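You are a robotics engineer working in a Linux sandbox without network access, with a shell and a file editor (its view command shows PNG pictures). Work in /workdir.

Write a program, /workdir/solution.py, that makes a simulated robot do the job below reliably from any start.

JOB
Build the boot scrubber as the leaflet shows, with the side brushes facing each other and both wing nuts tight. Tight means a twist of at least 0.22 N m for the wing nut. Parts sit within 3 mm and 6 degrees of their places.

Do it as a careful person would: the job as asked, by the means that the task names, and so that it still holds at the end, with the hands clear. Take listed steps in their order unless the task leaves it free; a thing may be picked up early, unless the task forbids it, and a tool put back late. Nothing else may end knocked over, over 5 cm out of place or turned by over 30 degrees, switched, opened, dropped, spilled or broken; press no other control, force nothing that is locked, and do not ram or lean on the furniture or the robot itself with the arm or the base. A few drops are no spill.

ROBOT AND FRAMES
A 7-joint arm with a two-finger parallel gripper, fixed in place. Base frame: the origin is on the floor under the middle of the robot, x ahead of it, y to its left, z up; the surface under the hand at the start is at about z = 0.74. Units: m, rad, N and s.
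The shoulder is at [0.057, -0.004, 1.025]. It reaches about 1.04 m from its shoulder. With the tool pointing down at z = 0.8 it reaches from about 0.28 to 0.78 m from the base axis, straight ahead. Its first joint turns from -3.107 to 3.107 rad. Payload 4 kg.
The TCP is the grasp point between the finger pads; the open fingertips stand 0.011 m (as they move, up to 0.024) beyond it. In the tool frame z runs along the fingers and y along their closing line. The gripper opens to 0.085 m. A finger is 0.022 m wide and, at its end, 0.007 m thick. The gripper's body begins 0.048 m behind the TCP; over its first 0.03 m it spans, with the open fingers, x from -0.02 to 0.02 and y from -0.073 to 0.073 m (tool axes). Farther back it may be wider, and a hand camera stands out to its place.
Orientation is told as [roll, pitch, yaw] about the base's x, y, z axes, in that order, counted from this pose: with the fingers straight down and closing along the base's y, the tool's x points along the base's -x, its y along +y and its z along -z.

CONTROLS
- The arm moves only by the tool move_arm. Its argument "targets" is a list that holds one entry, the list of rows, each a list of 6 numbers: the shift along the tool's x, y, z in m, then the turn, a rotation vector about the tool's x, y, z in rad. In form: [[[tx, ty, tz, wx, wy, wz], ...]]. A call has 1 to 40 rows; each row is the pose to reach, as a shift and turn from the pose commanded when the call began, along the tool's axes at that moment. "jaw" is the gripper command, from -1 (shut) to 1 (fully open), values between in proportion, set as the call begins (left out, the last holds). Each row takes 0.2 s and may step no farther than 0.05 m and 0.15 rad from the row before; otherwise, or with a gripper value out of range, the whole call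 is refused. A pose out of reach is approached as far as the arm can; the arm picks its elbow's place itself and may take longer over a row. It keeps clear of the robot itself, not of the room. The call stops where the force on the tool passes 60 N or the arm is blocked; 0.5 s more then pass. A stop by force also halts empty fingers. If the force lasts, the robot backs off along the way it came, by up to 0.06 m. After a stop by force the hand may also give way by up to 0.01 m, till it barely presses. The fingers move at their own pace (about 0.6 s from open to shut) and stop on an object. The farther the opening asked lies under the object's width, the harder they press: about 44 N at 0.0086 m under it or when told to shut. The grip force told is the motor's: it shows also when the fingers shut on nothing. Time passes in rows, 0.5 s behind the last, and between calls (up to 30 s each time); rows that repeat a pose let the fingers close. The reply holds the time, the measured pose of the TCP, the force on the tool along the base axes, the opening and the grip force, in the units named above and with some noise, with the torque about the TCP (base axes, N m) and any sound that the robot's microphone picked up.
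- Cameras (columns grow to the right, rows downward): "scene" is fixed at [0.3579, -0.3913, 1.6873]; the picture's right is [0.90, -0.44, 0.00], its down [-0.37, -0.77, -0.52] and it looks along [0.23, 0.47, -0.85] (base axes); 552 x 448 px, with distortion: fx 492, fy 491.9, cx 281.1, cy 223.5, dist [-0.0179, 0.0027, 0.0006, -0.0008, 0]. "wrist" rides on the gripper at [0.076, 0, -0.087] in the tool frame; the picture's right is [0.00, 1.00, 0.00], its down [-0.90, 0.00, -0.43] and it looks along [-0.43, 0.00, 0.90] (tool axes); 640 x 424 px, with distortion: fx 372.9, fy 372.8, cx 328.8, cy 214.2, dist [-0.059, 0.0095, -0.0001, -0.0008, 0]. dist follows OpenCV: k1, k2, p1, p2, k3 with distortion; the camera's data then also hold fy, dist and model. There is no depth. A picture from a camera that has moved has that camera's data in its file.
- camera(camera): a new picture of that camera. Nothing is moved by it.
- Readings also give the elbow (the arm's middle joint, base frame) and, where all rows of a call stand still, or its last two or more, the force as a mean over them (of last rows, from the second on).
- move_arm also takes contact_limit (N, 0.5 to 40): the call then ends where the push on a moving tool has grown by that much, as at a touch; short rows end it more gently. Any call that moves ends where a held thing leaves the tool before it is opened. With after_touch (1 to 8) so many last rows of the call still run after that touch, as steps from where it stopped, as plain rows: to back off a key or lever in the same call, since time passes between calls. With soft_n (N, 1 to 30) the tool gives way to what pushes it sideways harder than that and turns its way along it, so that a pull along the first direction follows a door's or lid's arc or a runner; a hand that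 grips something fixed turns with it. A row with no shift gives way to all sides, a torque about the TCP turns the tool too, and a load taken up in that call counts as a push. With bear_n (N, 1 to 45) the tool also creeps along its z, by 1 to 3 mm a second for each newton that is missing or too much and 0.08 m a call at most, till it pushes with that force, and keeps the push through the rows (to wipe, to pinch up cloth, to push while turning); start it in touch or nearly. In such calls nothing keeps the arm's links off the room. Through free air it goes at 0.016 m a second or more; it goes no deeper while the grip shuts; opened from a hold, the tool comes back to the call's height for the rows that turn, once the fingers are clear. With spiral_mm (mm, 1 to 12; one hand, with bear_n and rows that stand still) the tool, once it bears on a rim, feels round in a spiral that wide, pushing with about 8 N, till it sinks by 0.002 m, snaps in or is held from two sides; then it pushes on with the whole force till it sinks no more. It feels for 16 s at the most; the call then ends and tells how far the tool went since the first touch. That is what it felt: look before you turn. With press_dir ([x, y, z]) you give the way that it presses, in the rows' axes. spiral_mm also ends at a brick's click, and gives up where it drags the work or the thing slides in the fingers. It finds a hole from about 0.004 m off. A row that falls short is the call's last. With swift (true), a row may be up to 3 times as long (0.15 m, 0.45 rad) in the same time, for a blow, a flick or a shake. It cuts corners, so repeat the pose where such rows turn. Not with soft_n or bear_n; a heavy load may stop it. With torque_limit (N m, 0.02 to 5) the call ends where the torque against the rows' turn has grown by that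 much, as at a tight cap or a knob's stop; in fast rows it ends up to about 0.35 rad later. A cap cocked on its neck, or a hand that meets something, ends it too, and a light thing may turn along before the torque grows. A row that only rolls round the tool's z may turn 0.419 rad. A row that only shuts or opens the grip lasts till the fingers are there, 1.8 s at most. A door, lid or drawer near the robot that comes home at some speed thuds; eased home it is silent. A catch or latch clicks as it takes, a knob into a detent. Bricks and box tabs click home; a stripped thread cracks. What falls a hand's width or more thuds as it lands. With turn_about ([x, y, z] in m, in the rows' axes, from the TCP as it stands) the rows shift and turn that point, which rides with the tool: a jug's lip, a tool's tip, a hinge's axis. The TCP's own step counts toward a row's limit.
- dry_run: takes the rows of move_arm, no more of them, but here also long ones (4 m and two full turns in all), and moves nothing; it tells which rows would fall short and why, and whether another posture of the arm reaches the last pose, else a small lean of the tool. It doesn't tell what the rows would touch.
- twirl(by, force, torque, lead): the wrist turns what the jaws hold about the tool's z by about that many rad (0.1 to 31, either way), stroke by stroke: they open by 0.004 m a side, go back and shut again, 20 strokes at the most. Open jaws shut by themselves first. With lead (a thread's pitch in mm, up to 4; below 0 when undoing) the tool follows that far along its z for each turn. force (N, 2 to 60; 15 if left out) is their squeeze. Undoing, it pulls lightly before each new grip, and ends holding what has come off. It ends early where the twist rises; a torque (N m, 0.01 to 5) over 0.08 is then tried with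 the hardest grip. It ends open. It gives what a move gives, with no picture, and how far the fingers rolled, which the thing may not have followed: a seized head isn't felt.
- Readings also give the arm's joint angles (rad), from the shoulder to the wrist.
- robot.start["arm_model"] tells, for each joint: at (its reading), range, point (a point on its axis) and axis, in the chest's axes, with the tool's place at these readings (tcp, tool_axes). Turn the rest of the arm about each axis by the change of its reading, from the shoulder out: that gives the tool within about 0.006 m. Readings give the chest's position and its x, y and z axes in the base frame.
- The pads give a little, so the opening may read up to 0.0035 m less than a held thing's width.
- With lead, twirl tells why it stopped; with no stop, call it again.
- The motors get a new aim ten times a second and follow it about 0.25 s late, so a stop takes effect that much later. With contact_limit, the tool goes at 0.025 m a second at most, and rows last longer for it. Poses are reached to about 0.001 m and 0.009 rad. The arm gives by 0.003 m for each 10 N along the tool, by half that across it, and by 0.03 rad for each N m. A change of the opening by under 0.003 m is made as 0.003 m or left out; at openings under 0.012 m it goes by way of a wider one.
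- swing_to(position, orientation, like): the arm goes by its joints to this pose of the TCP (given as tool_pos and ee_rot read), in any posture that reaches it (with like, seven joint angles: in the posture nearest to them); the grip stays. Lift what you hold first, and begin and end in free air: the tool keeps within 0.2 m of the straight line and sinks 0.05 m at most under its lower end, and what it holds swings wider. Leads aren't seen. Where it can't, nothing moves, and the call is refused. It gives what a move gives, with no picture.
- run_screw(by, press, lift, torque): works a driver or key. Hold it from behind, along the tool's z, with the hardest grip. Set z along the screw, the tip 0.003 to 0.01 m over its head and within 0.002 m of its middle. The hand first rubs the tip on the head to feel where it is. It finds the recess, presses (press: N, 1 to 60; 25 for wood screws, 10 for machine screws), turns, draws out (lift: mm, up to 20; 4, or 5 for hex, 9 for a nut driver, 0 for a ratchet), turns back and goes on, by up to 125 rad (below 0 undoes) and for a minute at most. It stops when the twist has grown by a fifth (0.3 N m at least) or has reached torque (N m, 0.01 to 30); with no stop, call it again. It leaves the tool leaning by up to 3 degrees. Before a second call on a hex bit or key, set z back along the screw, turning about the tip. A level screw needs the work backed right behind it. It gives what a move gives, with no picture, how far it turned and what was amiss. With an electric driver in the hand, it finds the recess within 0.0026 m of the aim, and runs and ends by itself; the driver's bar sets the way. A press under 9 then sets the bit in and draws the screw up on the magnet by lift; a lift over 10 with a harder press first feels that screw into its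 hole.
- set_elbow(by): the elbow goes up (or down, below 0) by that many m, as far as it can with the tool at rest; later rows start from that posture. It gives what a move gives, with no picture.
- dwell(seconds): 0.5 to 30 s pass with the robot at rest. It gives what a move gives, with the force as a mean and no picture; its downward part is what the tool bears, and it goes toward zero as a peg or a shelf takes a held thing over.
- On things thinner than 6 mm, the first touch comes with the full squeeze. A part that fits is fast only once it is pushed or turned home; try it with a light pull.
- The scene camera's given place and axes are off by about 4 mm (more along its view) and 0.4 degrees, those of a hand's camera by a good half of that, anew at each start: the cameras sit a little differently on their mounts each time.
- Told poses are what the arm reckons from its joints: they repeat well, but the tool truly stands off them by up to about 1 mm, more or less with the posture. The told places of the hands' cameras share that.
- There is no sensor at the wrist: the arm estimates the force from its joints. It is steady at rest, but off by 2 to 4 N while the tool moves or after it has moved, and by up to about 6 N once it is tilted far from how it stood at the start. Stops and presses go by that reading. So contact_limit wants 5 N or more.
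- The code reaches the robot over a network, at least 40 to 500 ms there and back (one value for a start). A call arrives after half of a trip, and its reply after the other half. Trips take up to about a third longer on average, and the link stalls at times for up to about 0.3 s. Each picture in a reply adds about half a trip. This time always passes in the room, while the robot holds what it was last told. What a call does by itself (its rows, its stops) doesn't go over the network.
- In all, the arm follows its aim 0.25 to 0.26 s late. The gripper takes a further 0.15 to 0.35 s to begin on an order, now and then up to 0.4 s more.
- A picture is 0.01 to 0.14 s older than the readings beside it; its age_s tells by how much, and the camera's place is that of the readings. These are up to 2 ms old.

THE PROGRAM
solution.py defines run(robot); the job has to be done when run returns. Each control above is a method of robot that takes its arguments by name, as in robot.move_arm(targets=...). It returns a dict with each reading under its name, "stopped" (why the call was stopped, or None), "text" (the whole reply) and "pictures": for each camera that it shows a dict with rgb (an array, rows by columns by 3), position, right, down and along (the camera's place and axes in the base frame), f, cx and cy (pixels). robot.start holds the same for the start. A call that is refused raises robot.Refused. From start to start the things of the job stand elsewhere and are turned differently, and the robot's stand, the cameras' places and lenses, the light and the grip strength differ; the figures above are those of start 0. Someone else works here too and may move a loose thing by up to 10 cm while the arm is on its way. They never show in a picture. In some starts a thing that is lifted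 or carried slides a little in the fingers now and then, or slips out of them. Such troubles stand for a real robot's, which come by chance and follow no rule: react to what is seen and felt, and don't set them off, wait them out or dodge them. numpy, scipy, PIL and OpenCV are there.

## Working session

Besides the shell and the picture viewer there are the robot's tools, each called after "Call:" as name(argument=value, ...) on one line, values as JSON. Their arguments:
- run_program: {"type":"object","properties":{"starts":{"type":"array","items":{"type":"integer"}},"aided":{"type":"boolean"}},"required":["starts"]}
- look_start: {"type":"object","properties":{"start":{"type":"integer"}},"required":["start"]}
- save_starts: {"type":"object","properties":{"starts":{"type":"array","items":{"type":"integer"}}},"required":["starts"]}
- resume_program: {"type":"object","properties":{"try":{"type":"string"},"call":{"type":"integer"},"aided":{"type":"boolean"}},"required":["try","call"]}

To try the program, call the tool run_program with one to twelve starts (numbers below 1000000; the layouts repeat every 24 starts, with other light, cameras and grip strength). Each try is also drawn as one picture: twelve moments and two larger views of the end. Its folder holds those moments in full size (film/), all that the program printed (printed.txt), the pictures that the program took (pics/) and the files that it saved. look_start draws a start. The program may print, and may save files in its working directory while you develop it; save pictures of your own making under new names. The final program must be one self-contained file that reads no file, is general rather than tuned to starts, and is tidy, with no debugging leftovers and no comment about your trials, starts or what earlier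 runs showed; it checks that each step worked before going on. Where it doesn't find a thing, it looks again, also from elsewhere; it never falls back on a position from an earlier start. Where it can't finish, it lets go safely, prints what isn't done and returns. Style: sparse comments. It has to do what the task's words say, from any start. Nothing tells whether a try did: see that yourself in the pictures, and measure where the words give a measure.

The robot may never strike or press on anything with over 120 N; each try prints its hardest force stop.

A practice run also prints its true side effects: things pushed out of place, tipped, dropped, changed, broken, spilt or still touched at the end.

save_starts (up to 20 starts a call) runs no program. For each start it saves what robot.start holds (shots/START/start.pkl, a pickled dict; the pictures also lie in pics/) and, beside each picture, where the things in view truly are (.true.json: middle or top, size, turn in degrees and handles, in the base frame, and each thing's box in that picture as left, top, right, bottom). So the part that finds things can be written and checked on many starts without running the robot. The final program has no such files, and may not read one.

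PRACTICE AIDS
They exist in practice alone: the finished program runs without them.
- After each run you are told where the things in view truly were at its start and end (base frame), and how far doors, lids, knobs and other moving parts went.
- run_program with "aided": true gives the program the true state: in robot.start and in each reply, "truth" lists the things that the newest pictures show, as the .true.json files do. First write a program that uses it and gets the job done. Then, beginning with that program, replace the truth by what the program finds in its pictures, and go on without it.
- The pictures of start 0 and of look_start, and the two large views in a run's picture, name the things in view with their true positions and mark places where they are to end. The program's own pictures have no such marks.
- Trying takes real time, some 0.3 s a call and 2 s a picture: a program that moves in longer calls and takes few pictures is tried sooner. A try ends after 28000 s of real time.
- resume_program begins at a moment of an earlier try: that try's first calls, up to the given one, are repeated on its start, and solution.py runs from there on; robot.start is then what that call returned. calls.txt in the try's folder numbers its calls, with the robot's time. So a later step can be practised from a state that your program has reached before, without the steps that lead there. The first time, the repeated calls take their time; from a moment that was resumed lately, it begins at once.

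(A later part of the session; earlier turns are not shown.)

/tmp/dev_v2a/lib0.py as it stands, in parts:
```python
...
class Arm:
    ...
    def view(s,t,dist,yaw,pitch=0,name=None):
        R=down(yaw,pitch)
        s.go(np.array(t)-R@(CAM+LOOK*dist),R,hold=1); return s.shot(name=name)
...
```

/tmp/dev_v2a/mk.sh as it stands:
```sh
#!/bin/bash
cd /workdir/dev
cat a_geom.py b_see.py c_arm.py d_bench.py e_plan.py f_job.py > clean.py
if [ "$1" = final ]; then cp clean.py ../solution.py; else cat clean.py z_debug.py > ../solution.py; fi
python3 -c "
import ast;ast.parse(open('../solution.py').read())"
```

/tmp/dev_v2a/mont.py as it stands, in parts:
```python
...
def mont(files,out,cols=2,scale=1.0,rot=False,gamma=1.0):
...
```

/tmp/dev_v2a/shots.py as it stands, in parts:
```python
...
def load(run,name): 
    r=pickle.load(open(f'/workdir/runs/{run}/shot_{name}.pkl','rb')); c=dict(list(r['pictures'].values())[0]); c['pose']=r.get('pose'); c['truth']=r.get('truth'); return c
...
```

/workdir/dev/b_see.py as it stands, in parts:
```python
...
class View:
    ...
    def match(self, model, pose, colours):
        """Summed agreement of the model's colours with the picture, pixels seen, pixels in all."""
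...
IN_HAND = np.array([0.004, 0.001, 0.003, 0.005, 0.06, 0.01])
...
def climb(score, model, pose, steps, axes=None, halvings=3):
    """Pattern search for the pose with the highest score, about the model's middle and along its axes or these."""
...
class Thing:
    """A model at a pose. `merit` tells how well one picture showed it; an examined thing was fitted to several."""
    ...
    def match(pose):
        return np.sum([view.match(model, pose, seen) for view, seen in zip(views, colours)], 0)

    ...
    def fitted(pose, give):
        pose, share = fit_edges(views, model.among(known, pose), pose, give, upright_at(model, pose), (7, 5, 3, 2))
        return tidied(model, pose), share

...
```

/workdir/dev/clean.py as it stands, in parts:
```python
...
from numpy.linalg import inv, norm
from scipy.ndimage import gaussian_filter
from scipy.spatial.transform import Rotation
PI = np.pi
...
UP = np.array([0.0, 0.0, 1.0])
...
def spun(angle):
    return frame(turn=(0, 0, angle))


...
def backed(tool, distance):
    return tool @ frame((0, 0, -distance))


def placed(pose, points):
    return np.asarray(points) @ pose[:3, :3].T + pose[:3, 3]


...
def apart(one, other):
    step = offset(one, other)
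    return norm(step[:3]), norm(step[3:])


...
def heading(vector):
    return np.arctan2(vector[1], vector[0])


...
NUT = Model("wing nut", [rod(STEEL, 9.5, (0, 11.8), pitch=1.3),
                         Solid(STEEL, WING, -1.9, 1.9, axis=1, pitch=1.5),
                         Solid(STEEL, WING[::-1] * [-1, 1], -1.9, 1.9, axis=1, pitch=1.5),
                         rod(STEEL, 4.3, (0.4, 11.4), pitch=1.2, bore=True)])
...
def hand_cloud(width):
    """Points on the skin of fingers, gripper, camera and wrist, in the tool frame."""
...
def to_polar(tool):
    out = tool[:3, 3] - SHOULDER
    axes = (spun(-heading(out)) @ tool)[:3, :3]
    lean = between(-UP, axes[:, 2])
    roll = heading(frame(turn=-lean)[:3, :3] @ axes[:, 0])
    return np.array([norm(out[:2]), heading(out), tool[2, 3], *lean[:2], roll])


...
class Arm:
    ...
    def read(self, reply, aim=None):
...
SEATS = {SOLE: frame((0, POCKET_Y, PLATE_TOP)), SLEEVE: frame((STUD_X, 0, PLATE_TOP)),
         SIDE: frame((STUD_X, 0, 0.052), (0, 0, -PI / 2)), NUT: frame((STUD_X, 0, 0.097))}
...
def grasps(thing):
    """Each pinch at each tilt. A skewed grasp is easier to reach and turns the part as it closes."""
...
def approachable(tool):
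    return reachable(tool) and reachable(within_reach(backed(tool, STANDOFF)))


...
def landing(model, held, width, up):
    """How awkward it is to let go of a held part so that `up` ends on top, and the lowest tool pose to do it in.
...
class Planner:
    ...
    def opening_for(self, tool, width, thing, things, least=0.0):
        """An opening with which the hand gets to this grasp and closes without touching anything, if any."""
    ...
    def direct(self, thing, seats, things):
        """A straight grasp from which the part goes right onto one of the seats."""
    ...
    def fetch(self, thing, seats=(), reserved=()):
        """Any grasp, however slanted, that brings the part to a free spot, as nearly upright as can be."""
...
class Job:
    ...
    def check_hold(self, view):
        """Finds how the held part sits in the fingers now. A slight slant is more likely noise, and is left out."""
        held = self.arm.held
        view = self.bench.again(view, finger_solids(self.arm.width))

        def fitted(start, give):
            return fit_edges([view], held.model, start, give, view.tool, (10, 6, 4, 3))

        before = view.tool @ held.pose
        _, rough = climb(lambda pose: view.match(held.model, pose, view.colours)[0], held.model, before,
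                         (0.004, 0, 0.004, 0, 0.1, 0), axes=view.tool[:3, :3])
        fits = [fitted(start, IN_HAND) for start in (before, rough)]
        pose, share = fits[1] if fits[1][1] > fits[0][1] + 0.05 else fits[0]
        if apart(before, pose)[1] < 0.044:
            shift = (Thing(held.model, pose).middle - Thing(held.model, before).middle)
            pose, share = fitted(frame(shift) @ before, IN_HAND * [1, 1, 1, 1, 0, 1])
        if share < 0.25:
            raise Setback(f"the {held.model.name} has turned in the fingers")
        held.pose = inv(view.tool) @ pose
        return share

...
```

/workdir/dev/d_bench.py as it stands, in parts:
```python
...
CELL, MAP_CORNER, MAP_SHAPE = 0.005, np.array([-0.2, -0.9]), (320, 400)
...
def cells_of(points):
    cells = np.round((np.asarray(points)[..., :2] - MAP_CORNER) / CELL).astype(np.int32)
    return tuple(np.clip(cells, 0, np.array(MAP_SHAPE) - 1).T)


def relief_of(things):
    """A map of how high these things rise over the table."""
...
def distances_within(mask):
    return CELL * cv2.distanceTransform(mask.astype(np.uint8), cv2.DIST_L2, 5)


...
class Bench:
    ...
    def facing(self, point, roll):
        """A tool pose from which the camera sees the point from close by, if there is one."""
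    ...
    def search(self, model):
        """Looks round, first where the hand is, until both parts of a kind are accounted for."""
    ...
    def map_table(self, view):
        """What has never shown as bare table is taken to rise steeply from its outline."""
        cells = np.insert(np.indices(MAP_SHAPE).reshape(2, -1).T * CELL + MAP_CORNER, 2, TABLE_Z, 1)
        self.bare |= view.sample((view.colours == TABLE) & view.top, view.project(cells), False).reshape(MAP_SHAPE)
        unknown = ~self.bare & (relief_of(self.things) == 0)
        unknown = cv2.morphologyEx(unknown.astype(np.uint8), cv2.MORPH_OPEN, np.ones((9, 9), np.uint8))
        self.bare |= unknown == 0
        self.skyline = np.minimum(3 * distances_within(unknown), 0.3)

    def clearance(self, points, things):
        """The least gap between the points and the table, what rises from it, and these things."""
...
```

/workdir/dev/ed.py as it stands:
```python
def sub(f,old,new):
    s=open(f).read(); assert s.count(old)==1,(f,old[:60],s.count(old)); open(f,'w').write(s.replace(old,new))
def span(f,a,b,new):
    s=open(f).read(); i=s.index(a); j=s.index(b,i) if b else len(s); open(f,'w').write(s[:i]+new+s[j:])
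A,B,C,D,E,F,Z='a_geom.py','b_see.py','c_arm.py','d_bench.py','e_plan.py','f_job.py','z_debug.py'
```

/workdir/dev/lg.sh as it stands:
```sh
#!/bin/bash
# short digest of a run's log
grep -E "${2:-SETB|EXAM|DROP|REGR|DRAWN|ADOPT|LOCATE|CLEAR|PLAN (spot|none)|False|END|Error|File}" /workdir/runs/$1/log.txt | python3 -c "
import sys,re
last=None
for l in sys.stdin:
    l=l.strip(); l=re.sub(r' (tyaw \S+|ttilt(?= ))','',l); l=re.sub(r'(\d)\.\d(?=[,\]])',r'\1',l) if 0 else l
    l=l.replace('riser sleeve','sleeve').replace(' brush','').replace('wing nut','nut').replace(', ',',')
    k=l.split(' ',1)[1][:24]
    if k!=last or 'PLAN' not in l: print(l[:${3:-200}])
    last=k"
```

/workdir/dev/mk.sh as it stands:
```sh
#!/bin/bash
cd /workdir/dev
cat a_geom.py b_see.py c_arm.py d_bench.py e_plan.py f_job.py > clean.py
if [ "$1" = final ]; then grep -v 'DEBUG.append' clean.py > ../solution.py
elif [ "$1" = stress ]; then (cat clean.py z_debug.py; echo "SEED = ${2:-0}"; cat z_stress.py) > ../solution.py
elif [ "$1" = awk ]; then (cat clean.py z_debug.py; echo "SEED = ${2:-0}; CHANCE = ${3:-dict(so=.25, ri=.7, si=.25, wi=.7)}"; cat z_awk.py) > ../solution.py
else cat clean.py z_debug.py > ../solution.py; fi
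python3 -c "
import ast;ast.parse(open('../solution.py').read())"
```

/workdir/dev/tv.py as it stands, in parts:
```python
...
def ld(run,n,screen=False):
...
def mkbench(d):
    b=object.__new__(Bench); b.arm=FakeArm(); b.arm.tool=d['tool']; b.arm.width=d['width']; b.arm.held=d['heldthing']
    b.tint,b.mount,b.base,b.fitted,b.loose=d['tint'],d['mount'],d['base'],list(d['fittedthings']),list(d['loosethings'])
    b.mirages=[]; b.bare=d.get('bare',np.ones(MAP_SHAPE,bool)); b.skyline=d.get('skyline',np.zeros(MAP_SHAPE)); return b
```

```bash
cd /workdir/dev; python3 - <<'EOF'
from ed import *
span(F,"""        before = view.tool @ held.pose
        _, rough""","""        if apart(before, pose)[1] < 0.044""","""        before = view.tool @ held.pose
        pose, share = fitted(before, IN_HAND)
        for pivot in (0, 0.1):
            _, rough = climb(lambda pose: view.match(held.model, pose, view.colours)[0], held.model, before,
                             (0.004, 0, 0.004, 0, pivot, 0), axes=view.tool[:3, :3])
            slid = fitted(rough, IN_HAND)
            if slid[1] > 1.35 * share:
                pose, share = slid
""")
sub(F,"shift = (Thing(held.model, pose).middle - Thing(held.model, before).middle)","shift = placed(pose, held.model.middle) - placed(before, held.model.middle)")
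sub(A,"from scipy.ndimage import gaussian_filter","from scipy.ndimage import distance_transform_edt, gaussian_filter")
sub(D,'''"""What has never shown as bare table is taken to rise steeply from its outline."""''','''"""What has never shown as bare table is taken to rise steeply in front, and almost sheer at its sides."""''')
sub(D,"self.skyline = np.minimum(3 * distances_within(unknown), 0.3)","self.skyline = np.minimum(distance_transform_edt(unknown, (3 * CELL, 15 * CELL)), 0.3)")
sub(D,"""    return CELL * cv2.distanceTransform(mask.astype(np.uint8), cv2.DIST_L2, 5)""","""    return distance_transform_edt(mask, CELL)""")
EOF
grep -n "distances_within" *_*.py; cat > t24.py <<'EOF'
from tv import *
import glob,re
from scipy.ndimage import distance_transform_edt
ims=[]
for run in sorted(glob.glob('/workdir/runs/02[12]_*')):
    run=run.split('/')[-1]; v,d=ld(run,10); b=mkbench(d); old=d['skyline'].astype(float); res=[]
    for sky in (old,np.minimum(distance_transform_edt(old>0,(3*CELL,15*CELL)),.3)):
        b.skyline=sky; b.measured=True; p=Planner(b); r=''
        for t in b.loose:
            seats=[SEATS[t.model],spun(PI)@SEATS[t.model]]
            r+='d' if p.direct(t,seats,b.things) else 'f' if p.fetch(t,seats) else '-'
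        res.append(r+str(sum(b.facing(t.middle,roll) is not None for t in b.loose for roll in (-2,0,2))))
    print(run,*res)
    im=np.dstack([np.clip(sky/.3*255,0,255),(relief_of(b.things)>0)*200,sky*0]).astype(np.uint8)[::-1,::-1]
    ims.append(im[60:280,20:380].copy())
mont(ims,'/workdir/v/a.png',4,0.9)
EOF
python3 t24.py
```

```text
d_bench.py:31:def distances_within(mask):
d_bench.py:238:        return distances_within((relief_of(things) == 0) & (self.skyline == 0))
drop_exp.py:32:                if distances_within((relief_of(bench.things) == 0) & (bench.skyline == 0))[cells_of(p)] > 0.09: break
e_plan.py:278:        near = distances_within(relief_of(things) == 0)
021_start24 dddfdfdf24 dddfdfdf24
021_start25 ddffdddd24 ddffdddd24
021_start26 ddddfddd24 ddddfddd24
021_start27 dddfdddf24 dddfdddf24
021_start28 ddfdddff24 ddfdddff24
021_start29 dddffd18 dddffd18
021_start30 ddddfddd24 ddddfddd24
021_start31 dddfdfdd24 dddfdfdd24
021_start32 dddfdddf24 dddfdddf24
021_start33 dddffdd21 dddffdd21
021_start34 dddddddd24 dddddddd24
021_start35 ddffdddd24 ddffdddd24
022_start36 dddddfdd24 dddddfdd24
022_start37 ddfdddfd24 ddfdddfd24
022_start38 ddfddff21 ddfddff21
022_start39 dfddfddd24 dfddfddd24
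022_start40 dddddddd-27 dddddddd-27
022_start41 dddfddfd24 dddfddfd24
022_start42 dddfddfd24 dddfddfd24
022_start43 ddddddfd24 ddddddff24
022_start44 ddddfffd24 ddddfffd24
022_start45 ddfdfdfd24 ddfdfdfd24
022_start46 dddffddd24 dddffddd24
022_start47 fffdddd21 fffdddd21
```

View /workdir/v/a.png

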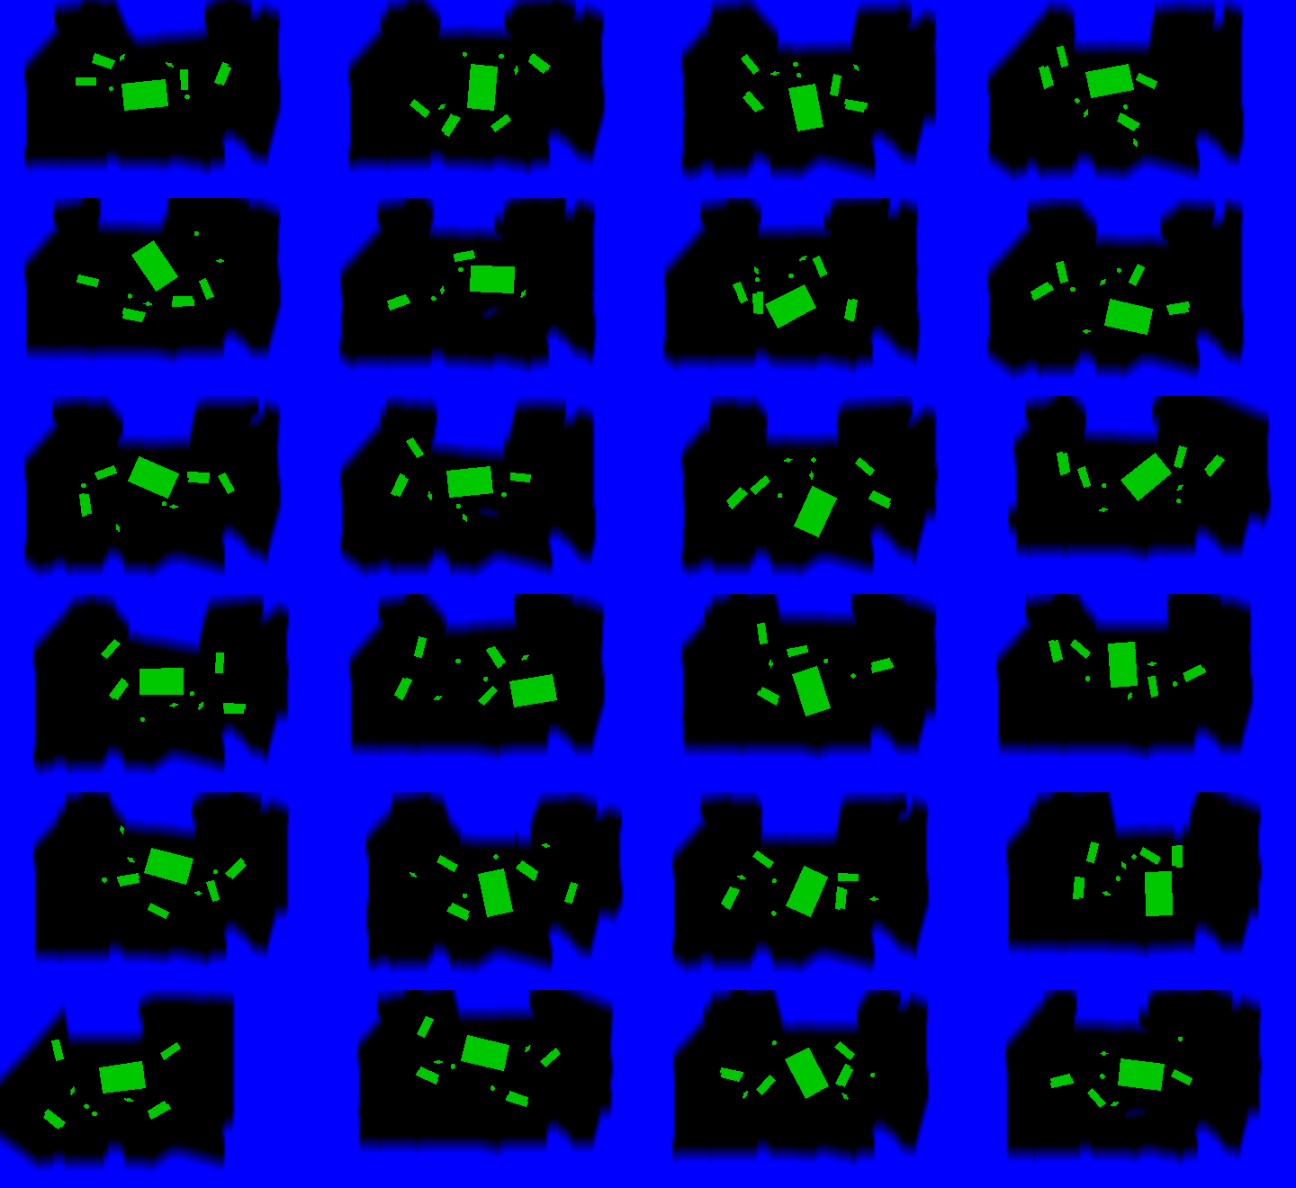

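```bash
cd /workdir/dev; ./mk.sh awk 3
```

```text
(no output)
```

Call:
run_program(starts=[0,1,5,6,8,10,13,14,16,17], aided=true)

```text
start 0: the program ran to its end; ended at 884 s after 400 calls; force stops 0; side effects: none; picture: runs/023_start0/film.png
truly, at the start (base frame, m): scrubber base middle [0.569, 0.192, 0.795], turned 96.0 degrees; sole brush middle [0.642, 0.52, 0.759], turned 89.0 degrees; riser sleeve middle [0.604, 0.379, 0.76], turned 13.0 degrees; side brush middle [0.755, 0.423, 0.762], turned -19.0 degrees; sole brush middle [0.656, -0.026, 0.759], turned 1.0 degrees; riser sleeve middle [0.56, -0.042, 0.76], turned 61.0 degrees; side brush middle [0.684, -0.241, 0.762], turned 66.0 degrees; wing nut middle [0.778, 0.319, 0.751], turned -34.0 degrees; wing nut middle [0.736, 0.054, 0.751], turned -115.0 degrees
truly, at the end (base frame, m): scrubber base middle [0.569, 0.192, 0.795], turned 96.0 degrees; sole brush middle [0.53, 0.188, 0.771], turned 96.0 degrees; side brush middle [0.579, 0.112, 0.814], turned -84.0 degrees; sole brush middle [0.609, 0.197, 0.771], turned 96.0 degrees; side brush middle [0.561, 0.272, 0.814], turned 96.0 degrees; wing nut middle [0.579, 0.101, 0.848], turned 52.0 degrees; wing nut middle [0.559, 0.284, 0.848], turned 60.0 degrees; leaflet middle [0.935, 0.061, 0.873], turned -83.0 degrees
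setback: the riser sleeve slipped out of the fingers
setback: the wing nut slipped out of the fingers
setback: the wing nut cannot be fitted as it is held
The boot scrubber is built and both wing nuts are tight.

start 1: the program ran to its end; ended at 957 s after 411 calls; force stops 0; side effects: none; picture: runs/023_start1/film.png
truly, at the start (base frame, m): scrubber base middle [0.613, 0.119, 0.795], turned 175.0 degrees; sole brush middle [0.496, 0.463, 0.759], turned -131.0 degrees; riser sleeve middle [0.796, 0.215, 0.76], turned 137.0 degrees; side brush middle [0.405, 0.294, 0.762], turned -123.0 degrees; sole brush middle [0.412, 0.016, 0.759], turned 126.0 degrees; riser sleeve middle [0.786, 0.011, 0.76], turned 63.0 degrees; side brush middle [0.745, -0.197, 0.762], turned -38.0 degrees; wing nut middle [0.505, 0.341, 0.751], turned 123.0 degrees; wing nut middle [0.704, -0.069, 0.751], turned 157.0 degrees
truly, at the end (base frame, m): scrubber base middle [0.613, 0.119, 0.795], turned 175.0 degrees; sole brush middle [0.617, 0.159, 0.771], turned 175.0 degrees; side brush middle [0.533, 0.126, 0.814], turned 175.0 degrees; sole brush middle [0.61, 0.079, 0.771], turned 175.0 degrees; side brush middle [0.693, 0.112, 0.814], turned -5.0 degrees; wing nut middle [0.521, 0.126, 0.848], turned 44.0 degrees; wing nut middle [0.705, 0.111, 0.848], turned 42.0 degrees; leaflet middle [0.964, 0.158, 0.873], turned -90.0 degrees
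setback: the riser sleeve slipped out of the fingers
setback: the wing nut slipped out of the fingers
setback: the fingers did not close on what they should have
The boot scrubber is built and both wing nuts are tight.

start 5: the program ran to its end; ended at 1132 s after 487 calls; force stops 0; side effects: none; picture: runs/023_start5/film.png
truly, at the start (base frame, m): scrubber base middle [0.647, 0.062, 0.795], turned 89.0 degrees; sole brush middle [0.678, 0.367, 0.759], turned -40.0 degrees; riser sleeve middle [0.701, 0.239, 0.76], turned -112.0 degrees; side brush middle [0.519, 0.586, 0.762], turned -159.0 degrees; sole brush middle [0.777, 0.22, 0.759], turned 101.0 degrees; riser sleeve middle [0.54, 0.39, 0.76], turned 72.0 degrees; side brush middle [0.457, 0.077, 0.762], turned 28.0 degrees; wing nut middle [0.586, 0.343, 0.751], turned 174.0 degrees; wing nut middle [0.567, -0.11, 0.751], turned 149.0 degrees
truly, at the end (base frame, m): scrubber base middle [0.647, 0.062, 0.795], turned 89.0 degrees; sole brush middle [0.687, 0.061, 0.771], turned 88.0 degrees; side brush middle [0.645, -0.018, 0.814], turned -92.0 degrees; sole brush middle [0.606, 0.064, 0.771], turned -92.0 degrees; riser sleeve middle [0.649, 0.154, 0.772], turned -54.0 degrees; side brush middle [0.649, 0.142, 0.814], turned 89.0 degrees; wing nut middle [0.649, 0.154, 0.848], turned -139.0 degrees; wing nut middle [0.644, -0.03, 0.848], turned -150.0 degrees; leaflet middle [0.952, 0.209, 0.873], turned -92.0 degrees
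setback: the sole brush slipped out of the fingers
setback: the riser sleeve slipped out of the fingers
setback: the wing nut slipped out of the fingers
setback: the wing nut slipped out of the fingers
The boot scrubber is built and both wing nuts are tight.

start 6: the program ran to its end; ended at 874 s after 334 calls; force stops 0; side effects: none; picture: runs/023_start6/film.png
truly, at the start (base frame, m): scrubber base middle [0.497, 0.205, 0.795], turned 118.0 degrees; sole brush middle [0.573, 0.486, 0.759], turned -157.0 degrees; riser sleeve middle [0.645, 0.392, 0.76], turned -11.0 degrees; side brush middle [0.514, 0.388, 0.762], turned -89.0 degrees; sole brush middle [0.718, 0.042, 0.759], turned 22.0 degrees; riser sleeve middle [0.664, 0.203, 0.76], turned 19.0 degrees; side brush middle [0.478, -0.129, 0.762], turned -101.0 degrees; wing nut middle [0.698, 0.396, 0.751], turned -154.0 degrees; wing nut middle [0.763, 0.135, 0.751], turned 121.0 degrees
truly, at the end (base frame, m): scrubber base middle [0.497, 0.205, 0.795], turned 118.0 degrees; sole brush middle [0.462, 0.186, 0.771], turned 118.0 degrees; side brush middle [0.535, 0.134, 0.814], turned -62.0 degrees; sole brush middle [0.533, 0.223, 0.771], turned -62.0 degrees; side brush middle [0.459, 0.276, 0.814], turned 118.0 degrees; wing nut middle [0.454, 0.286, 0.848], turned 55.0 degrees; wing nut middle [0.54, 0.124, 0.848], turned -147.0 degrees
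setback: the wing nut slipped out of the fingers
The boot scrubber is built and both wing nuts are tight.

start 8: the program ran to its end; ended at 1033 s after 458 calls; force stops 0; side effects: none; picture: runs/023_start8/film.png
truly, at the start (base frame, m): scrubber base middle [0.645, 0.143, 0.795], turned -114.0 degrees; sole brush middle [0.669, 0.407, 0.759], turned 113.0 degrees; riser sleeve middle [0.601, 0.532, 0.76], turned 26.0 degrees; side brush middle [0.496, 0.522, 0.762], turned 97.0 degrees; sole brush middle [0.611, -0.258, 0.759], turned 31.0 degrees; riser sleeve middle [0.5, 0.085, 0.76], turned -124.0 degrees; side brush middle [0.646, -0.107, 0.762], turned -2.0 degrees; wing nut middle [0.364, 0.342, 0.751], turned -159.0 degrees; wing nut middle [0.484, 0.032, 0.751], turned -95.0 degrees
truly, at the end (base frame, m): scrubber base middle [0.645, 0.143, 0.795], turned -114.0 degrees; sole brush middle [0.608, 0.16, 0.771], turned 66.0 degrees; side brush middle [0.613, 0.07, 0.814], turned -116.0 degrees; sole brush middle [0.682, 0.126, 0.771], turned 66.0 degrees; side brush middle [0.677, 0.217, 0.814], turned 66.0 degrees; wing nut middle [0.682, 0.227, 0.848], turned -104.0 degrees; wing nut middle [0.608, 0.059, 0.848], turned 41.0 degrees; leaflet middle [0.888, 0.148, 0.873], turned -91.0 degrees
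setback: the riser sleeve slipped out of the fingers
setback: the riser sleeve slipped out of the fingers
setback: the wing nut slipped out of the fingers
setback: the wing nut is coming loose
setback: the wing nut slipped out of the fingers
The boot scrubber is built and both wing nuts are tight.

start 10: the program ran to its end; ended at 901 s after 382 calls; force stops 0; side effects: none; picture: runs/023_start10/film.png
truly, at the start (base frame, m): scrubber base middle [0.453, 0.068, 0.795], turned 155.0 degrees; sole brush middle [0.602, 0.374, 0.759], turned 131.0 degrees; riser sleeve middle [0.545, 0.266, 0.76], turned 48.0 degrees; side brush middle [0.532, 0.507, 0.762], turned -136.0 degrees; sole brush middle [0.705, -0.206, 0.759], turned 49.0 degrees; riser sleeve middle [0.743, 0.078, 0.76], turned 121.0 degrees; side brush middle [0.525, -0.292, 0.762], turned 155.0 degrees; wing nut middle [0.741, 0.22, 0.751], turned 102.0 degrees; wing nut middle [0.658, 0.089, 0.751], turned 5.0 degrees
truly, at the end (base frame, m): scrubber base middle [0.453, 0.068, 0.795], turned 155.0 degrees; sole brush middle [0.471, 0.104, 0.771], turned 155.0 degrees; side brush middle [0.381, 0.101, 0.814], turned 155.0 degrees; sole brush middle [0.437, 0.031, 0.771], turned -25.0 degrees; riser sleeve middle [0.536, 0.029, 0.772], turned 82.0 degrees; side brush middle [0.526, 0.034, 0.814], turned -25.0 degrees; wing nut middle [0.537, 0.029, 0.848], turned 34.0 degrees; wing nut middle [0.37, 0.106, 0.848], turned -123.0 degrees
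setback: the riser sleeve slipped out of the fingers
setback: the fingers did not close on what they should have
setback: the wing nut slipped out of the fingers
The boot scrubber is built and both wing nuts are tight.

start 13: the program ran to its end; ended at 4479 s after 1482 calls; force stops 0; side effects: none; picture: runs/023_start13/film.png
truly, at the start (base frame, m): scrubber base middle [0.561, -0.165, 0.795], turned 99.0 degrees; sole brush middle [0.803, 0.466, 0.759], turned 167.0 degrees; riser sleeve middle [0.627, 0.101, 0.76], turned 72.0 degrees; side brush middle [0.573, 0.561, 0.762], turned -113.0 degrees; sole brush middle [0.533, 0.087, 0.759], turned 137.0 degrees; riser sleeve middle [0.726, 0.256, 0.76], turned -66.0 degrees; side brush middle [0.75, 0.044, 0.762], turned 123.0 degrees; wing nut middle [0.52, 0.367, 0.751], turned -74.0 degrees; wing nut middle [0.747, -0.119, 0.751], turned -56.0 degrees
truly, at the end (base frame, m): scrubber base middle [0.561, -0.165, 0.795], turned 100.0 degrees; sole brush middle [0.6, -0.159, 0.771], turned 100.0 degrees; side brush middle [0.574, -0.243, 0.814], turned -80.0 degrees; sole brush middle [0.521, -0.172, 0.771], turned 100.0 degrees; side brush middle [0.547, -0.086, 0.814], turned 100.0 degrees; wing nut middle [0.546, -0.074, 0.848], turned -147.0 degrees; wing nut middle [0.565, -0.173, 0.761], turned 95.0 degrees; leaflet middle [0.966, 0.142, 0.873], turned -85.0 degrees
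setback: the fingers did not close on what they should have
setback: the fingers did not close on what they should have
setback: the riser sleeve slipped out of the fingers
setback: the side brush slipped out of the fingers
setback: the wing nut slipped out of the fingers
setback: a wing nut is nowhere to be seen
setback: the fingers did not close on what they should have
setback: a wing nut is nowhere to be seen
setback: a wing nut is nowhere to be seen
setback: a wing nut is nowhere to be seen
setback: the fingers did not close on what they should have
setback: a wing nut is nowhere to be seen
setback: a wing nut is nowhere to be seen
setback: a wing nut is nowhere to be seen
setback: the fingers did not close on what they should have
setback: no part can be grasped
setback: a wing nut is nowhere to be seen
setback: a wing nut is nowhere to be seen
Not done, as a wing nut is nowhere to be seen. Still to be fitted: wing nut.

start 14: the program ran to its end; ended at 958 s after 401 calls; force stops 0; side effects: none; picture: runs/023_start14/film.png
truly, at the start (base frame, m): scrubber base middle [0.557, 0.09, 0.795], turned 19.0 degrees; sole brush middle [0.878, 0.365, 0.759], turned -173.0 degrees; riser sleeve middle [0.726, 0.011, 0.76], turned -37.0 degrees; side brush middle [0.532, 0.327, 0.762], turned 152.0 degrees; sole brush middle [0.782, 0.167, 0.759], turned -78.0 degrees; riser sleeve middle [0.644, -0.143, 0.76], turned -149.0 degrees; side brush middle [0.7, -0.302, 0.762], turned -166.0 degrees; wing nut middle [0.709, 0.316, 0.751], turned 1.0 degrees; wing nut middle [0.735, -0.065, 0.751], turned 74.0 degrees
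truly, at the end (base frame, m): scrubber base middle [0.557, 0.09, 0.795], turned 18.0 degrees; sole brush middle [0.57, 0.052, 0.771], turned -161.0 degrees; side brush middle [0.634, 0.116, 0.814], turned 18.0 degrees; sole brush middle [0.545, 0.128, 0.771], turned 18.0 degrees; side brush middle [0.481, 0.064, 0.814], turned -162.0 degrees; wing nut middle [0.644, 0.119, 0.848], turned 44.0 degrees; wing nut middle [0.47, 0.061, 0.848], turned 34.0 degrees
setback: the wing nut slipped out of the fingers
setback: the wing nut slipped out of the fingers
The boot scrubber is built and both wing nuts are tight.

start 16: the program ran to its end; ended at 4335 s after 1522 calls; force stops 0; side effects: none; picture: runs/023_start16/film.png
truly, at the start (base frame, m): scrubber base middle [0.685, 0.059, 0.795], turned 75.0 degrees; sole brush middle [0.437, 0.118, 0.759], turned 64.0 degrees; riser sleeve middle [0.609, 0.417, 0.76], turned 107.0 degrees; side brush middle [0.611, 0.283, 0.762], turned 10.0 degrees; sole brush middle [0.546, -0.185, 0.759], turned -163.0 degrees; riser sleeve middle [0.654, -0.199, 0.76], turned 60.0 degrees; side brush middle [0.67, -0.315, 0.762], turned 46.0 degrees; wing nut middle [0.72, 0.27, 0.751], turned 54.0 degrees; wing nut middle [0.535, -0.105, 0.751], turned -92.0 degrees
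truly, at the end (base frame, m): scrubber base middle [0.685, 0.059, 0.795], turned 75.0 degrees; sole brush middle [0.647, 0.07, 0.771], turned 75.0 degrees; side brush middle [0.664, -0.019, 0.814], turned -106.0 degrees; sole brush middle [0.724, 0.049, 0.771], turned -105.0 degrees; riser sleeve middle [0.661, -0.029, 0.772], turned 148.0 degrees; side brush middle [0.707, 0.136, 0.814], turned 75.0 degrees; wing nut middle [0.673, 0.002, 0.766], turned 126.0 degrees; wing nut middle [0.661, -0.03, 0.848], turned 33.0 degrees; leaflet middle [0.941, 0.11, 0.873], turned -96.0 degrees
setback: the sole brush slipped out of the fingers
setback: the sole brush slipped out of the fingers
setback: the riser sleeve slipped out of the fingers
setback: the riser sleeve slipped out of the fingers
setback: the riser sleeve slipped out of the fingers
setback: the wing nut slipped out of the fingers
setback: a wing nut is nowhere to be seen
setback: a wing nut is nowhere to be seen
setback: a wing nut is nowhere to be seen
setback: a wing nut is nowhere to be seen
setback: a wing nut is nowhere to be seen
setback: a wing nut is nowhere to be seen
setback: a wing nut is nowhere to be seen
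setback: no part can be grasped
setback: a wing nut is nowhere to be seen
setback: a wing nut is nowhere to be seen
setback: a wing nut is nowhere to be seen
setback: a wing nut is nowhere to be seen
setback: a wing nut is nowhere to be seen
Not done, as a wing nut is nowhere to be seen. Still to be fitted: wing nut.

start 17: the program ran to its end; ended at 952 s after 414 calls; force stops 0; side effects: none; picture: runs/023_start17/film.png
truly, at the start (base frame, m): scrubber base middle [0.536, 0.046, 0.795], turned -168.0 degrees; sole brush middle [0.7, 0.312, 0.759], turned 60.0 degrees; riser sleeve middle [0.522, 0.216, 0.76], turned -81.0 degrees; side brush middle [0.434, 0.248, 0.762], turned 155.0 degrees; sole brush middle [0.538, -0.377, 0.759], turned -17.0 degrees; riser sleeve middle [0.74, 0.043, 0.76], turned -10.0 degrees; side brush middle [0.662, -0.134, 0.762], turned 146.0 degrees; wing nut middle [0.638, 0.501, 0.751], turned 56.0 degrees; wing nut middle [0.799, -0.236, 0.751], turned -90.0 degrees
truly, at the end (base frame, m): scrubber base middle [0.536, 0.046, 0.795], turned -168.0 degrees; sole brush middle [0.527, 0.084, 0.771], turned 12.0 degrees; side brush middle [0.458, 0.028, 0.814], turned -168.0 degrees; sole brush middle [0.545, 0.006, 0.771], turned 12.0 degrees; side brush middle [0.614, 0.064, 0.814], turned 12.0 degrees; wing nut middle [0.626, 0.065, 0.848], turned 30.0 degrees; wing nut middle [0.446, 0.026, 0.848], turned -154.0 degrees; leaflet middle [0.874, 0.05, 0.873], turned -92.0 degrees
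setback: the riser sleeve slipped out of the fingers
setback: the fingers did not close on what they should have
setback: the wing nut slipped out of the fingers
The boot scrubber is built and both wing nuts are tight.
```

```bash
cd /workdir/dev; cat > t25.py <<'EOF'
import pickle,glob,re,sys,numpy as np
for run in sys.argv[1:]:
    last=None
    for n in sorted(int(re.search(r'v(\d+)\.pkl',f)[1]) for f in glob.glob(f'/workdir/runs/{run}/v*.pkl')):
        t=[x for x in pickle.load(open(f'/workdir/runs/{run}/v{n}.pkl','rb'))['truth'] or [] if x['name']=='leaflet']
        if t:
            c=np.array(t[0]['centre'])
            if last is None: print(run,t[0])
            elif np.linalg.norm(c-last[1])>.001: print(run,last[0],'->',n,c,t[0]['yaw'],t[0]['tilt'])
            last=n,c
EOF
python3 t25.py 023_start17 023_start16; ./lg.sh 023_start17
```

```text
023_start17 {'name': 'leaflet', 'centre': [0.874, 0.05, 0.873], 'size': [0.42, 0.193, 0.265], 'yaw': -92.0, 'tilt': 0, 'foot_top_z': [0.74, 1.005]}
023_start16 {'name': 'leaflet', 'centre': [0.938, 0.109, 0.873], 'size': [0.42, 0.193, 0.265], 'yaw': -97.0, 'tilt': 0, 'foot_top_z': [0.74, 1.005]}
023_start16 220 -> 222 [0.941 0.11  0.873] -96.0 0
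[10] LOCATE [533.9,42.7,740.0] yaw -168.0 tilt 0.0
[48] SETBACK the sleeve slipped out of the fingers
[67] EXAMINE [739.5,43.1,760.0] [[0.91,0.82,1.0]] ['sleeve [738.1,43.6,740.0] yaw 55.5 tilt 0.0 m4005x err [0.1,-0.4,0.0] 0'] 2s
[120] PLAN spot [0.54,0.74,0.77,0.0,-0.25,0.0] nut [636.1,498.3,740.0] yaw 55.9 tilt 0.0 m9 err [-1.9,-2.7,0.0] 0 polar [0.76,0.71,0.77,0.07,-0.24,0.26] w 19.0 open 0.045 0.3s
[125] SETBACK the fingers did not close on what they should have
[136] EXAMINE [598.2,590.4,760.0] [[0.75,0.42,1.0]] ['nut [598.3,592.3,740.0] yaw 40.3 tilt 0.0 m1377x err [0.3,-0.7,0.0] 0'] 2s
[136] PLAN spot [0.54,0.82,0.77,0.44,-0.25,1.06] nut [598.3,592.3,740.0] yaw 40.3 tilt 0.0 m1239x err [0.3,-0.7,0.0] 0 polar [0.79,0.83,0.77,-0.07,-0.5,-0.13] w 19.0 open 0.045 0.1s
[152] SETBACK the nut slipped out of the fingers
[172] EXAMINE [797.0,98.4,760.0] [[0.78,0.44,1.0]] ['nut [735.0,141.6,740.0] yaw -144.1 tilt 0.0 m1420x err [0.0,-0.4,0.0] 0'] 3s
[259] PLAN spot DRAG [0.73,-0.34,0.79,0.01,-0.25,0.03] nut [800.3,-236.9,740.0] yaw 90.6 tilt 0.0 m14 err [1.3,-0.9,0.0] 0 polar [0.77,-0.31,0.79,0.0,-0.25,0.0] w 0.0 open 0.0 0.3s
[272] EXAMINE [750.3,-247.4,751.0] [[0.64,0.55,1.0]] ['nut [782.3,-245.1,750.8] yaw 93.9 tilt 87.4 m2332x err [-0.6,0.0,2.3] 90'] 3s
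[280] PLAN spot [0.54,-0.31,0.77,-0.85,0.02,-1.6] nut [782.3,-245.1,750.8] yaw 93.9 tilt 87.4 m2332x err [-0.6,0.0,2.3] 90 polar [0.75,-0.32,0.77,-0.48,-0.16,-1.15] w 20.8 open 0.028 0.2s
[296] EXAMINE [569.1,-180.1,750.5] [[0.78,0.69,1.0]] ['nut [576.6,-181.4,749.8] yaw 70.1 tilt 91.8 m2944x err [0.2,-0.8,0.5] 90'] 3s
[296] PLAN spot [0.54,-0.34,0.77,0.0,-0.09,0.0] nut [576.6,-181.4,749.8] yaw 70.1 tilt 91.8 m2944x err [0.2,-0.8,0.5] 90 polar [0.54,-0.33,0.77,-0.25,-0.03,1.56] w 21.2 open 0.047 0.3s
[311] EXAMINE [569.1,-180.1,750.5] [[0.62,0.55,1.0]] ['nut [569.8,-189.9,749.9] yaw -15.0 tilt 89.2 m2355x err [0.7,-0.2,1.1] 90'] 3s
[311] PLAN spot [0.54,-0.36,0.76,1.11,0.01,1.59] nut [569.8,-189.9,749.9] yaw -15.0 tilt 89.2 m2355x err [0.7,-0.2,1.1] 90 polar [0.54,-0.33,0.76,0.0,0.0,1.64] w 42.0 open 0.068 0.1s
[326] EXAMINE [569.1,-180.1,755.0] [[0.74,0.4,1.0]] ['nut [566.7,-185.7,740.0] yaw -2.7 tilt 0.0 m1401x err [-0.3,-0.7,0.0] 0'] 3s
[414] END 1592 s real 952 s sim
```

```bash
cd /workdir/dev; grep -B3 "PLAN spot DRAG" ../runs/023_start17/log.txt | cut -c1-150 | head; cat > t26.py <<'EOF'
from tv import *
import re,collections
n=[int(m) for m in re.findall(r'look (\d+)',open('/workdir/runs/023_start17/log.txt').read().split('DRAG')[0])][-1]
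v,d=ld('023_start17',n); b=mkbench(d); b.skyline=b.skyline.astype(float); p=Planner(b)
thing=b.loose[0]; print(thing.middle,heading(thing.pose[:3,0]))
i,j=cells_of(np.array([.82,-.19]))
for r in range(i-10,i+15,2): print(round(r*CELL+MAP_CORNER[0],3),''.join('#' if x else '.' for x in b.skyline[r,j-14:j+15]>0))
print((j-14)*CELL+MAP_CORNER[1])
for awkward,tools,width in grasps(thing):
    held=inv(tools[0])@thing.pose; bother,release=landing(NUT,held,width,UP)
    for skew,tool in tools.items():
        if approachable(tool): print(skew,np.round(to_polar(tool)[3:],2),release is not None,[round(min(b.clearance(placed(backed(tool,k),hand_cloud(o)),[]) for k in (0,.02,.045,.075,.11)),3) for o in (.085,.06,.045)], p.opening_for(tool,width,thing,b.things,.06))
EOF
python3 t26.py | sed 's/np.float64//g' | head -70
```

```text
[258]    . move 14 {'jaw': 1.0} p [536.0, 45.4, 970.5] r [-0.003, 0.0, -0.845] F [0.6, -0.8, -1.0] Mz -0.05 w 0.0853 0.0 q [-0.679, 0.363, 1.23, 1.894
[259]   look 58 t 582
[259] CAL [0.7, -1.7, -5.8] [536.0, 45.5, 740.0] yaw -167.5 tilt 0.0 share 0.70 err [0.0, -0.5, 0.5] tyaw -168.0 ttilt 0
[259] PLAN spot DRAG [0.73, -0.34, 0.79, 0.01, -0.25, 0.03] wing nut [800.3, -236.9, 740.0] yaw 90.6 tilt 0.0 m14 err [1.3, -0.9, 0.0] tyaw -90.0 ttil
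[259] PLAN spot DRAG [0.73, -0.34, 0.79, 0.01, -0.25, 0.03] wing nut [800.3, -236.9, 740.0] yaw 90.6 tilt 0.0 m14 err [1.3, -0.9, 0.0] tyaw -90.0 ttil
[260]    . move 23 {'jaw': 1.0} p [687.7, -197.8, 949.1] r [0.007, 0.248, 2.862] F [0.4, -0.3, -1.4] Mz 0.05 w 0.0853 0.0 q [0.012, -0.01, 1.037, 0.03
[261]    . move 6 {'jaw': 1.0} p [771.7, -227.9, 893.7] r [0.0, 0.251, 2.836] F [0.7, -1.2, -0.2] Mz 0.08 w 0.0853 0.0 q [0.026, -0.028, 1.164, 0.017]
[262]   look 59 t 590
[262] PLAN spot DRAG [0.73, -0.34, 0.79, 0.01, -0.25, 0.03] wing nut [799.1, -236.6, 740.0] yaw 90.1 tilt 0.0 m28 err [0.1, -0.6, 0.0] tyaw -90.0 ttil
[ 0.80030577 -0.23692645  0.751     ] 1.5812530360684776
0.77 .............................
0.78 .....................########
0.79 .....................########
0.8 .....................########
0.81 .....................########
0.82 .....................########
0.83 .....................########
0.84 ....................#########
0.85 ....................#########
0.86 ....................#########
0.87 ....................#########
0.88 ....................#########
0.89 ....................#########
-0.26
0.62 [-0.15 -0.2   2.51] True [(-0.014), (0.018), (0.015)] 0.06
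0.2 [-0.39 -0.22  2.08] True [(-0.117), (-0.091), (-0.047)] None
0.35 [-0.35 -0.28  2.24] True [(-0.107), (-0.06), (-0.04)] None
0.5 [-0.31 -0.33  2.39] True [(-0.106), (-0.046), (-0.034)] None
0.62 [-0.27 -0.36  2.51] True [(-0.084), (-0.053), (-0.017)] None
0.62 [-0.15 -0.2   2.51] True [(-0.018), (0.014), (0.012)] 0.06
0.2 [-0.39 -0.22  2.08] True [(-0.12), (-0.094), (-0.05)] None
0.35 [-0.35 -0.28  2.24] True [(-0.11), (-0.063), (-0.044)] None
0.5 [-0.31 -0.33  2.39] True [(-0.11), (-0.049), (-0.037)] None
0.62 [-0.27 -0.36  2.51] True [(-0.087), (-0.057), (-0.02)] None
0.62 [-0.15 -0.2   2.51] True [(-0.016), (0.016), (0.013)] 0.06
0.2 [-0.39 -0.22  2.08] True [(-0.119), (-0.093), (-0.049)] None
0.35 [-0.35 -0.28  2.24] True [(-0.109), (-0.062), (-0.043)] None
0.5 [-0.31 -0.33  2.39] True [(-0.108), (-0.048), (-0.036)] None
0.62 [-0.27 -0.36  2.51] True [(-0.086), (-0.056), (-0.019)] None
0.62 [-0.15 -0.2   2.51] True [(-0.021), (0.011), (0.008)] 0.06
0.2 [-0.39 -0.22  2.08] True [(-0.124), (-0.098), (-0.054)] None
0.35 [-0.35 -0.28  2.24] True [(-0.114), (-0.067), (-0.047)] None
0.5 [-0.31 -0.33  2.39] True [(-0.113), (-0.053), (-0.04)] None
0.62 [-0.27 -0.36  2.51] True [(-0.091), (-0.06), (-0.024)] None
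0.62 [-0.15 -0.2  -0.63] True [(-0.014), (0.018), (0.015)] 0.06
0.2 [-0.44 -0.25 -1.06] True [(-0.125), (-0.098), (-0.083)] None
0.35 [-0.39 -0.31 -0.91] True [(-0.117), (-0.094), (-0.045)] None
0.5 [-0.34 -0.36 -0.76] True [(-0.109), (-0.057), (-0.044)] None
0.62 [-0.3  -0.4  -0.64] True [(-0.112), (-0.06), (-0.017)] None
0.2 [-0.61 -0.34 -1.06] True [(-0.163), (-0.139), (-0.118)] None
0.35 [-0.55 -0.43 -0.91] True [(-0.152), (-0.128), (-0.079)] None
0.5 [-0.48 -0.51 -0.76] True [(-0.138), (-0.087), (-0.074)] None
0.62 [-0.42 -0.56 -0.64] True [(-0.116), (-0.084), (-0.05)] None
0.2 [-0.74 -0.41 -1.06] True [(-0.194), (-0.163), (-0.128)] None
0.35 [-0.67 -0.52 -0.91] True [(-0.171), (-0.133), (-0.112)] None
0.5 [-0.59 -0.62 -0.76] True [(-0.14), (-0.097), (-0.078)] None
0.2 [-0.87 -0.49 -1.06] True [(-0.212), (-0.182), (-0.169)] None
0.35 [-0.79 -0.61 -0.91] True [(-0.189), (-0.144), (-0.126)] None
0.62 [-0.15 -0.2  -0.63] True [(-0.018), (0.014), (0.012)] 0.06
0.2 [-0.44 -0.25 -1.06] True [(-0.129), (-0.101), (-0.087)] None
0.35 [-0.39 -0.31 -0.91] True [(-0.121), (-0.098), (-0.048)] None
0.5 [-0.34 -0.36 -0.76] True [(-0.113), (-0.06), (-0.048)] None
0.62 [-0.3  -0.4  -0.64] True [(-0.115), (-0.063), (-0.021)] None
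0.2 [-0.61 -0.34 -1.06] True [(-0.167), (-0.143), (-0.121)] None
0.35 [-0.55 -0.43 -0.91] True [(-0.156), (-0.132), (-0.083)] None
0.5 [-0.48 -0.51 -0.76] True [(-0.141), (-0.09), (-0.077)] None
0.62 [-0.42 -0.56 -0.64] True [(-0.12), (-0.087), (-0.053)] None
0.2 [-0.74 -0.41 -1.06] True [(-0.198), (-0.166), (-0.131)] None
0.35 [-0.67 -0.52 -0.91] True [(-0.174), (-0.136), (-0.115)] None
0.5 [-0.59 -0.62 -0.76] True [(-0.144), (-0.1), (-0.081)] None
0.2 [-0.87 -0.49 -1.06] True [(-0.216), (-0.186), (-0.172)] None
0.35 [-0.79 -0.61 -0.91] True [(-0.192), (-0.147), (-0.129)] None
0.62 [-0.15 -0.2  -0.63] True [(-0.016), (0.016), (0.013)] 0.06
0.2 [-0.44 -0.25 -1.06] True [(-0.128), (-0.1), (-0.085)] None
0.35 [-0.39 -0.31 -0.91] True [(-0.119), (-0.096), (-0.047)] None
0.5 [-0.34 -0.36 -0.76] True [(-0.111), (-0.059), (-0.046)] None
0.62 [-0.3  -0.4  -0.64] True [(-0.114), (-0.062), (-0.02)] None
0.2 [-0.61 -0.34 -1.06] True [(-0.166), (-0.142), (-0.12)] None
0.35 [-0.55 -0.43 -0.91] True [(-0.155), (-0.131), (-0.081)] None
```

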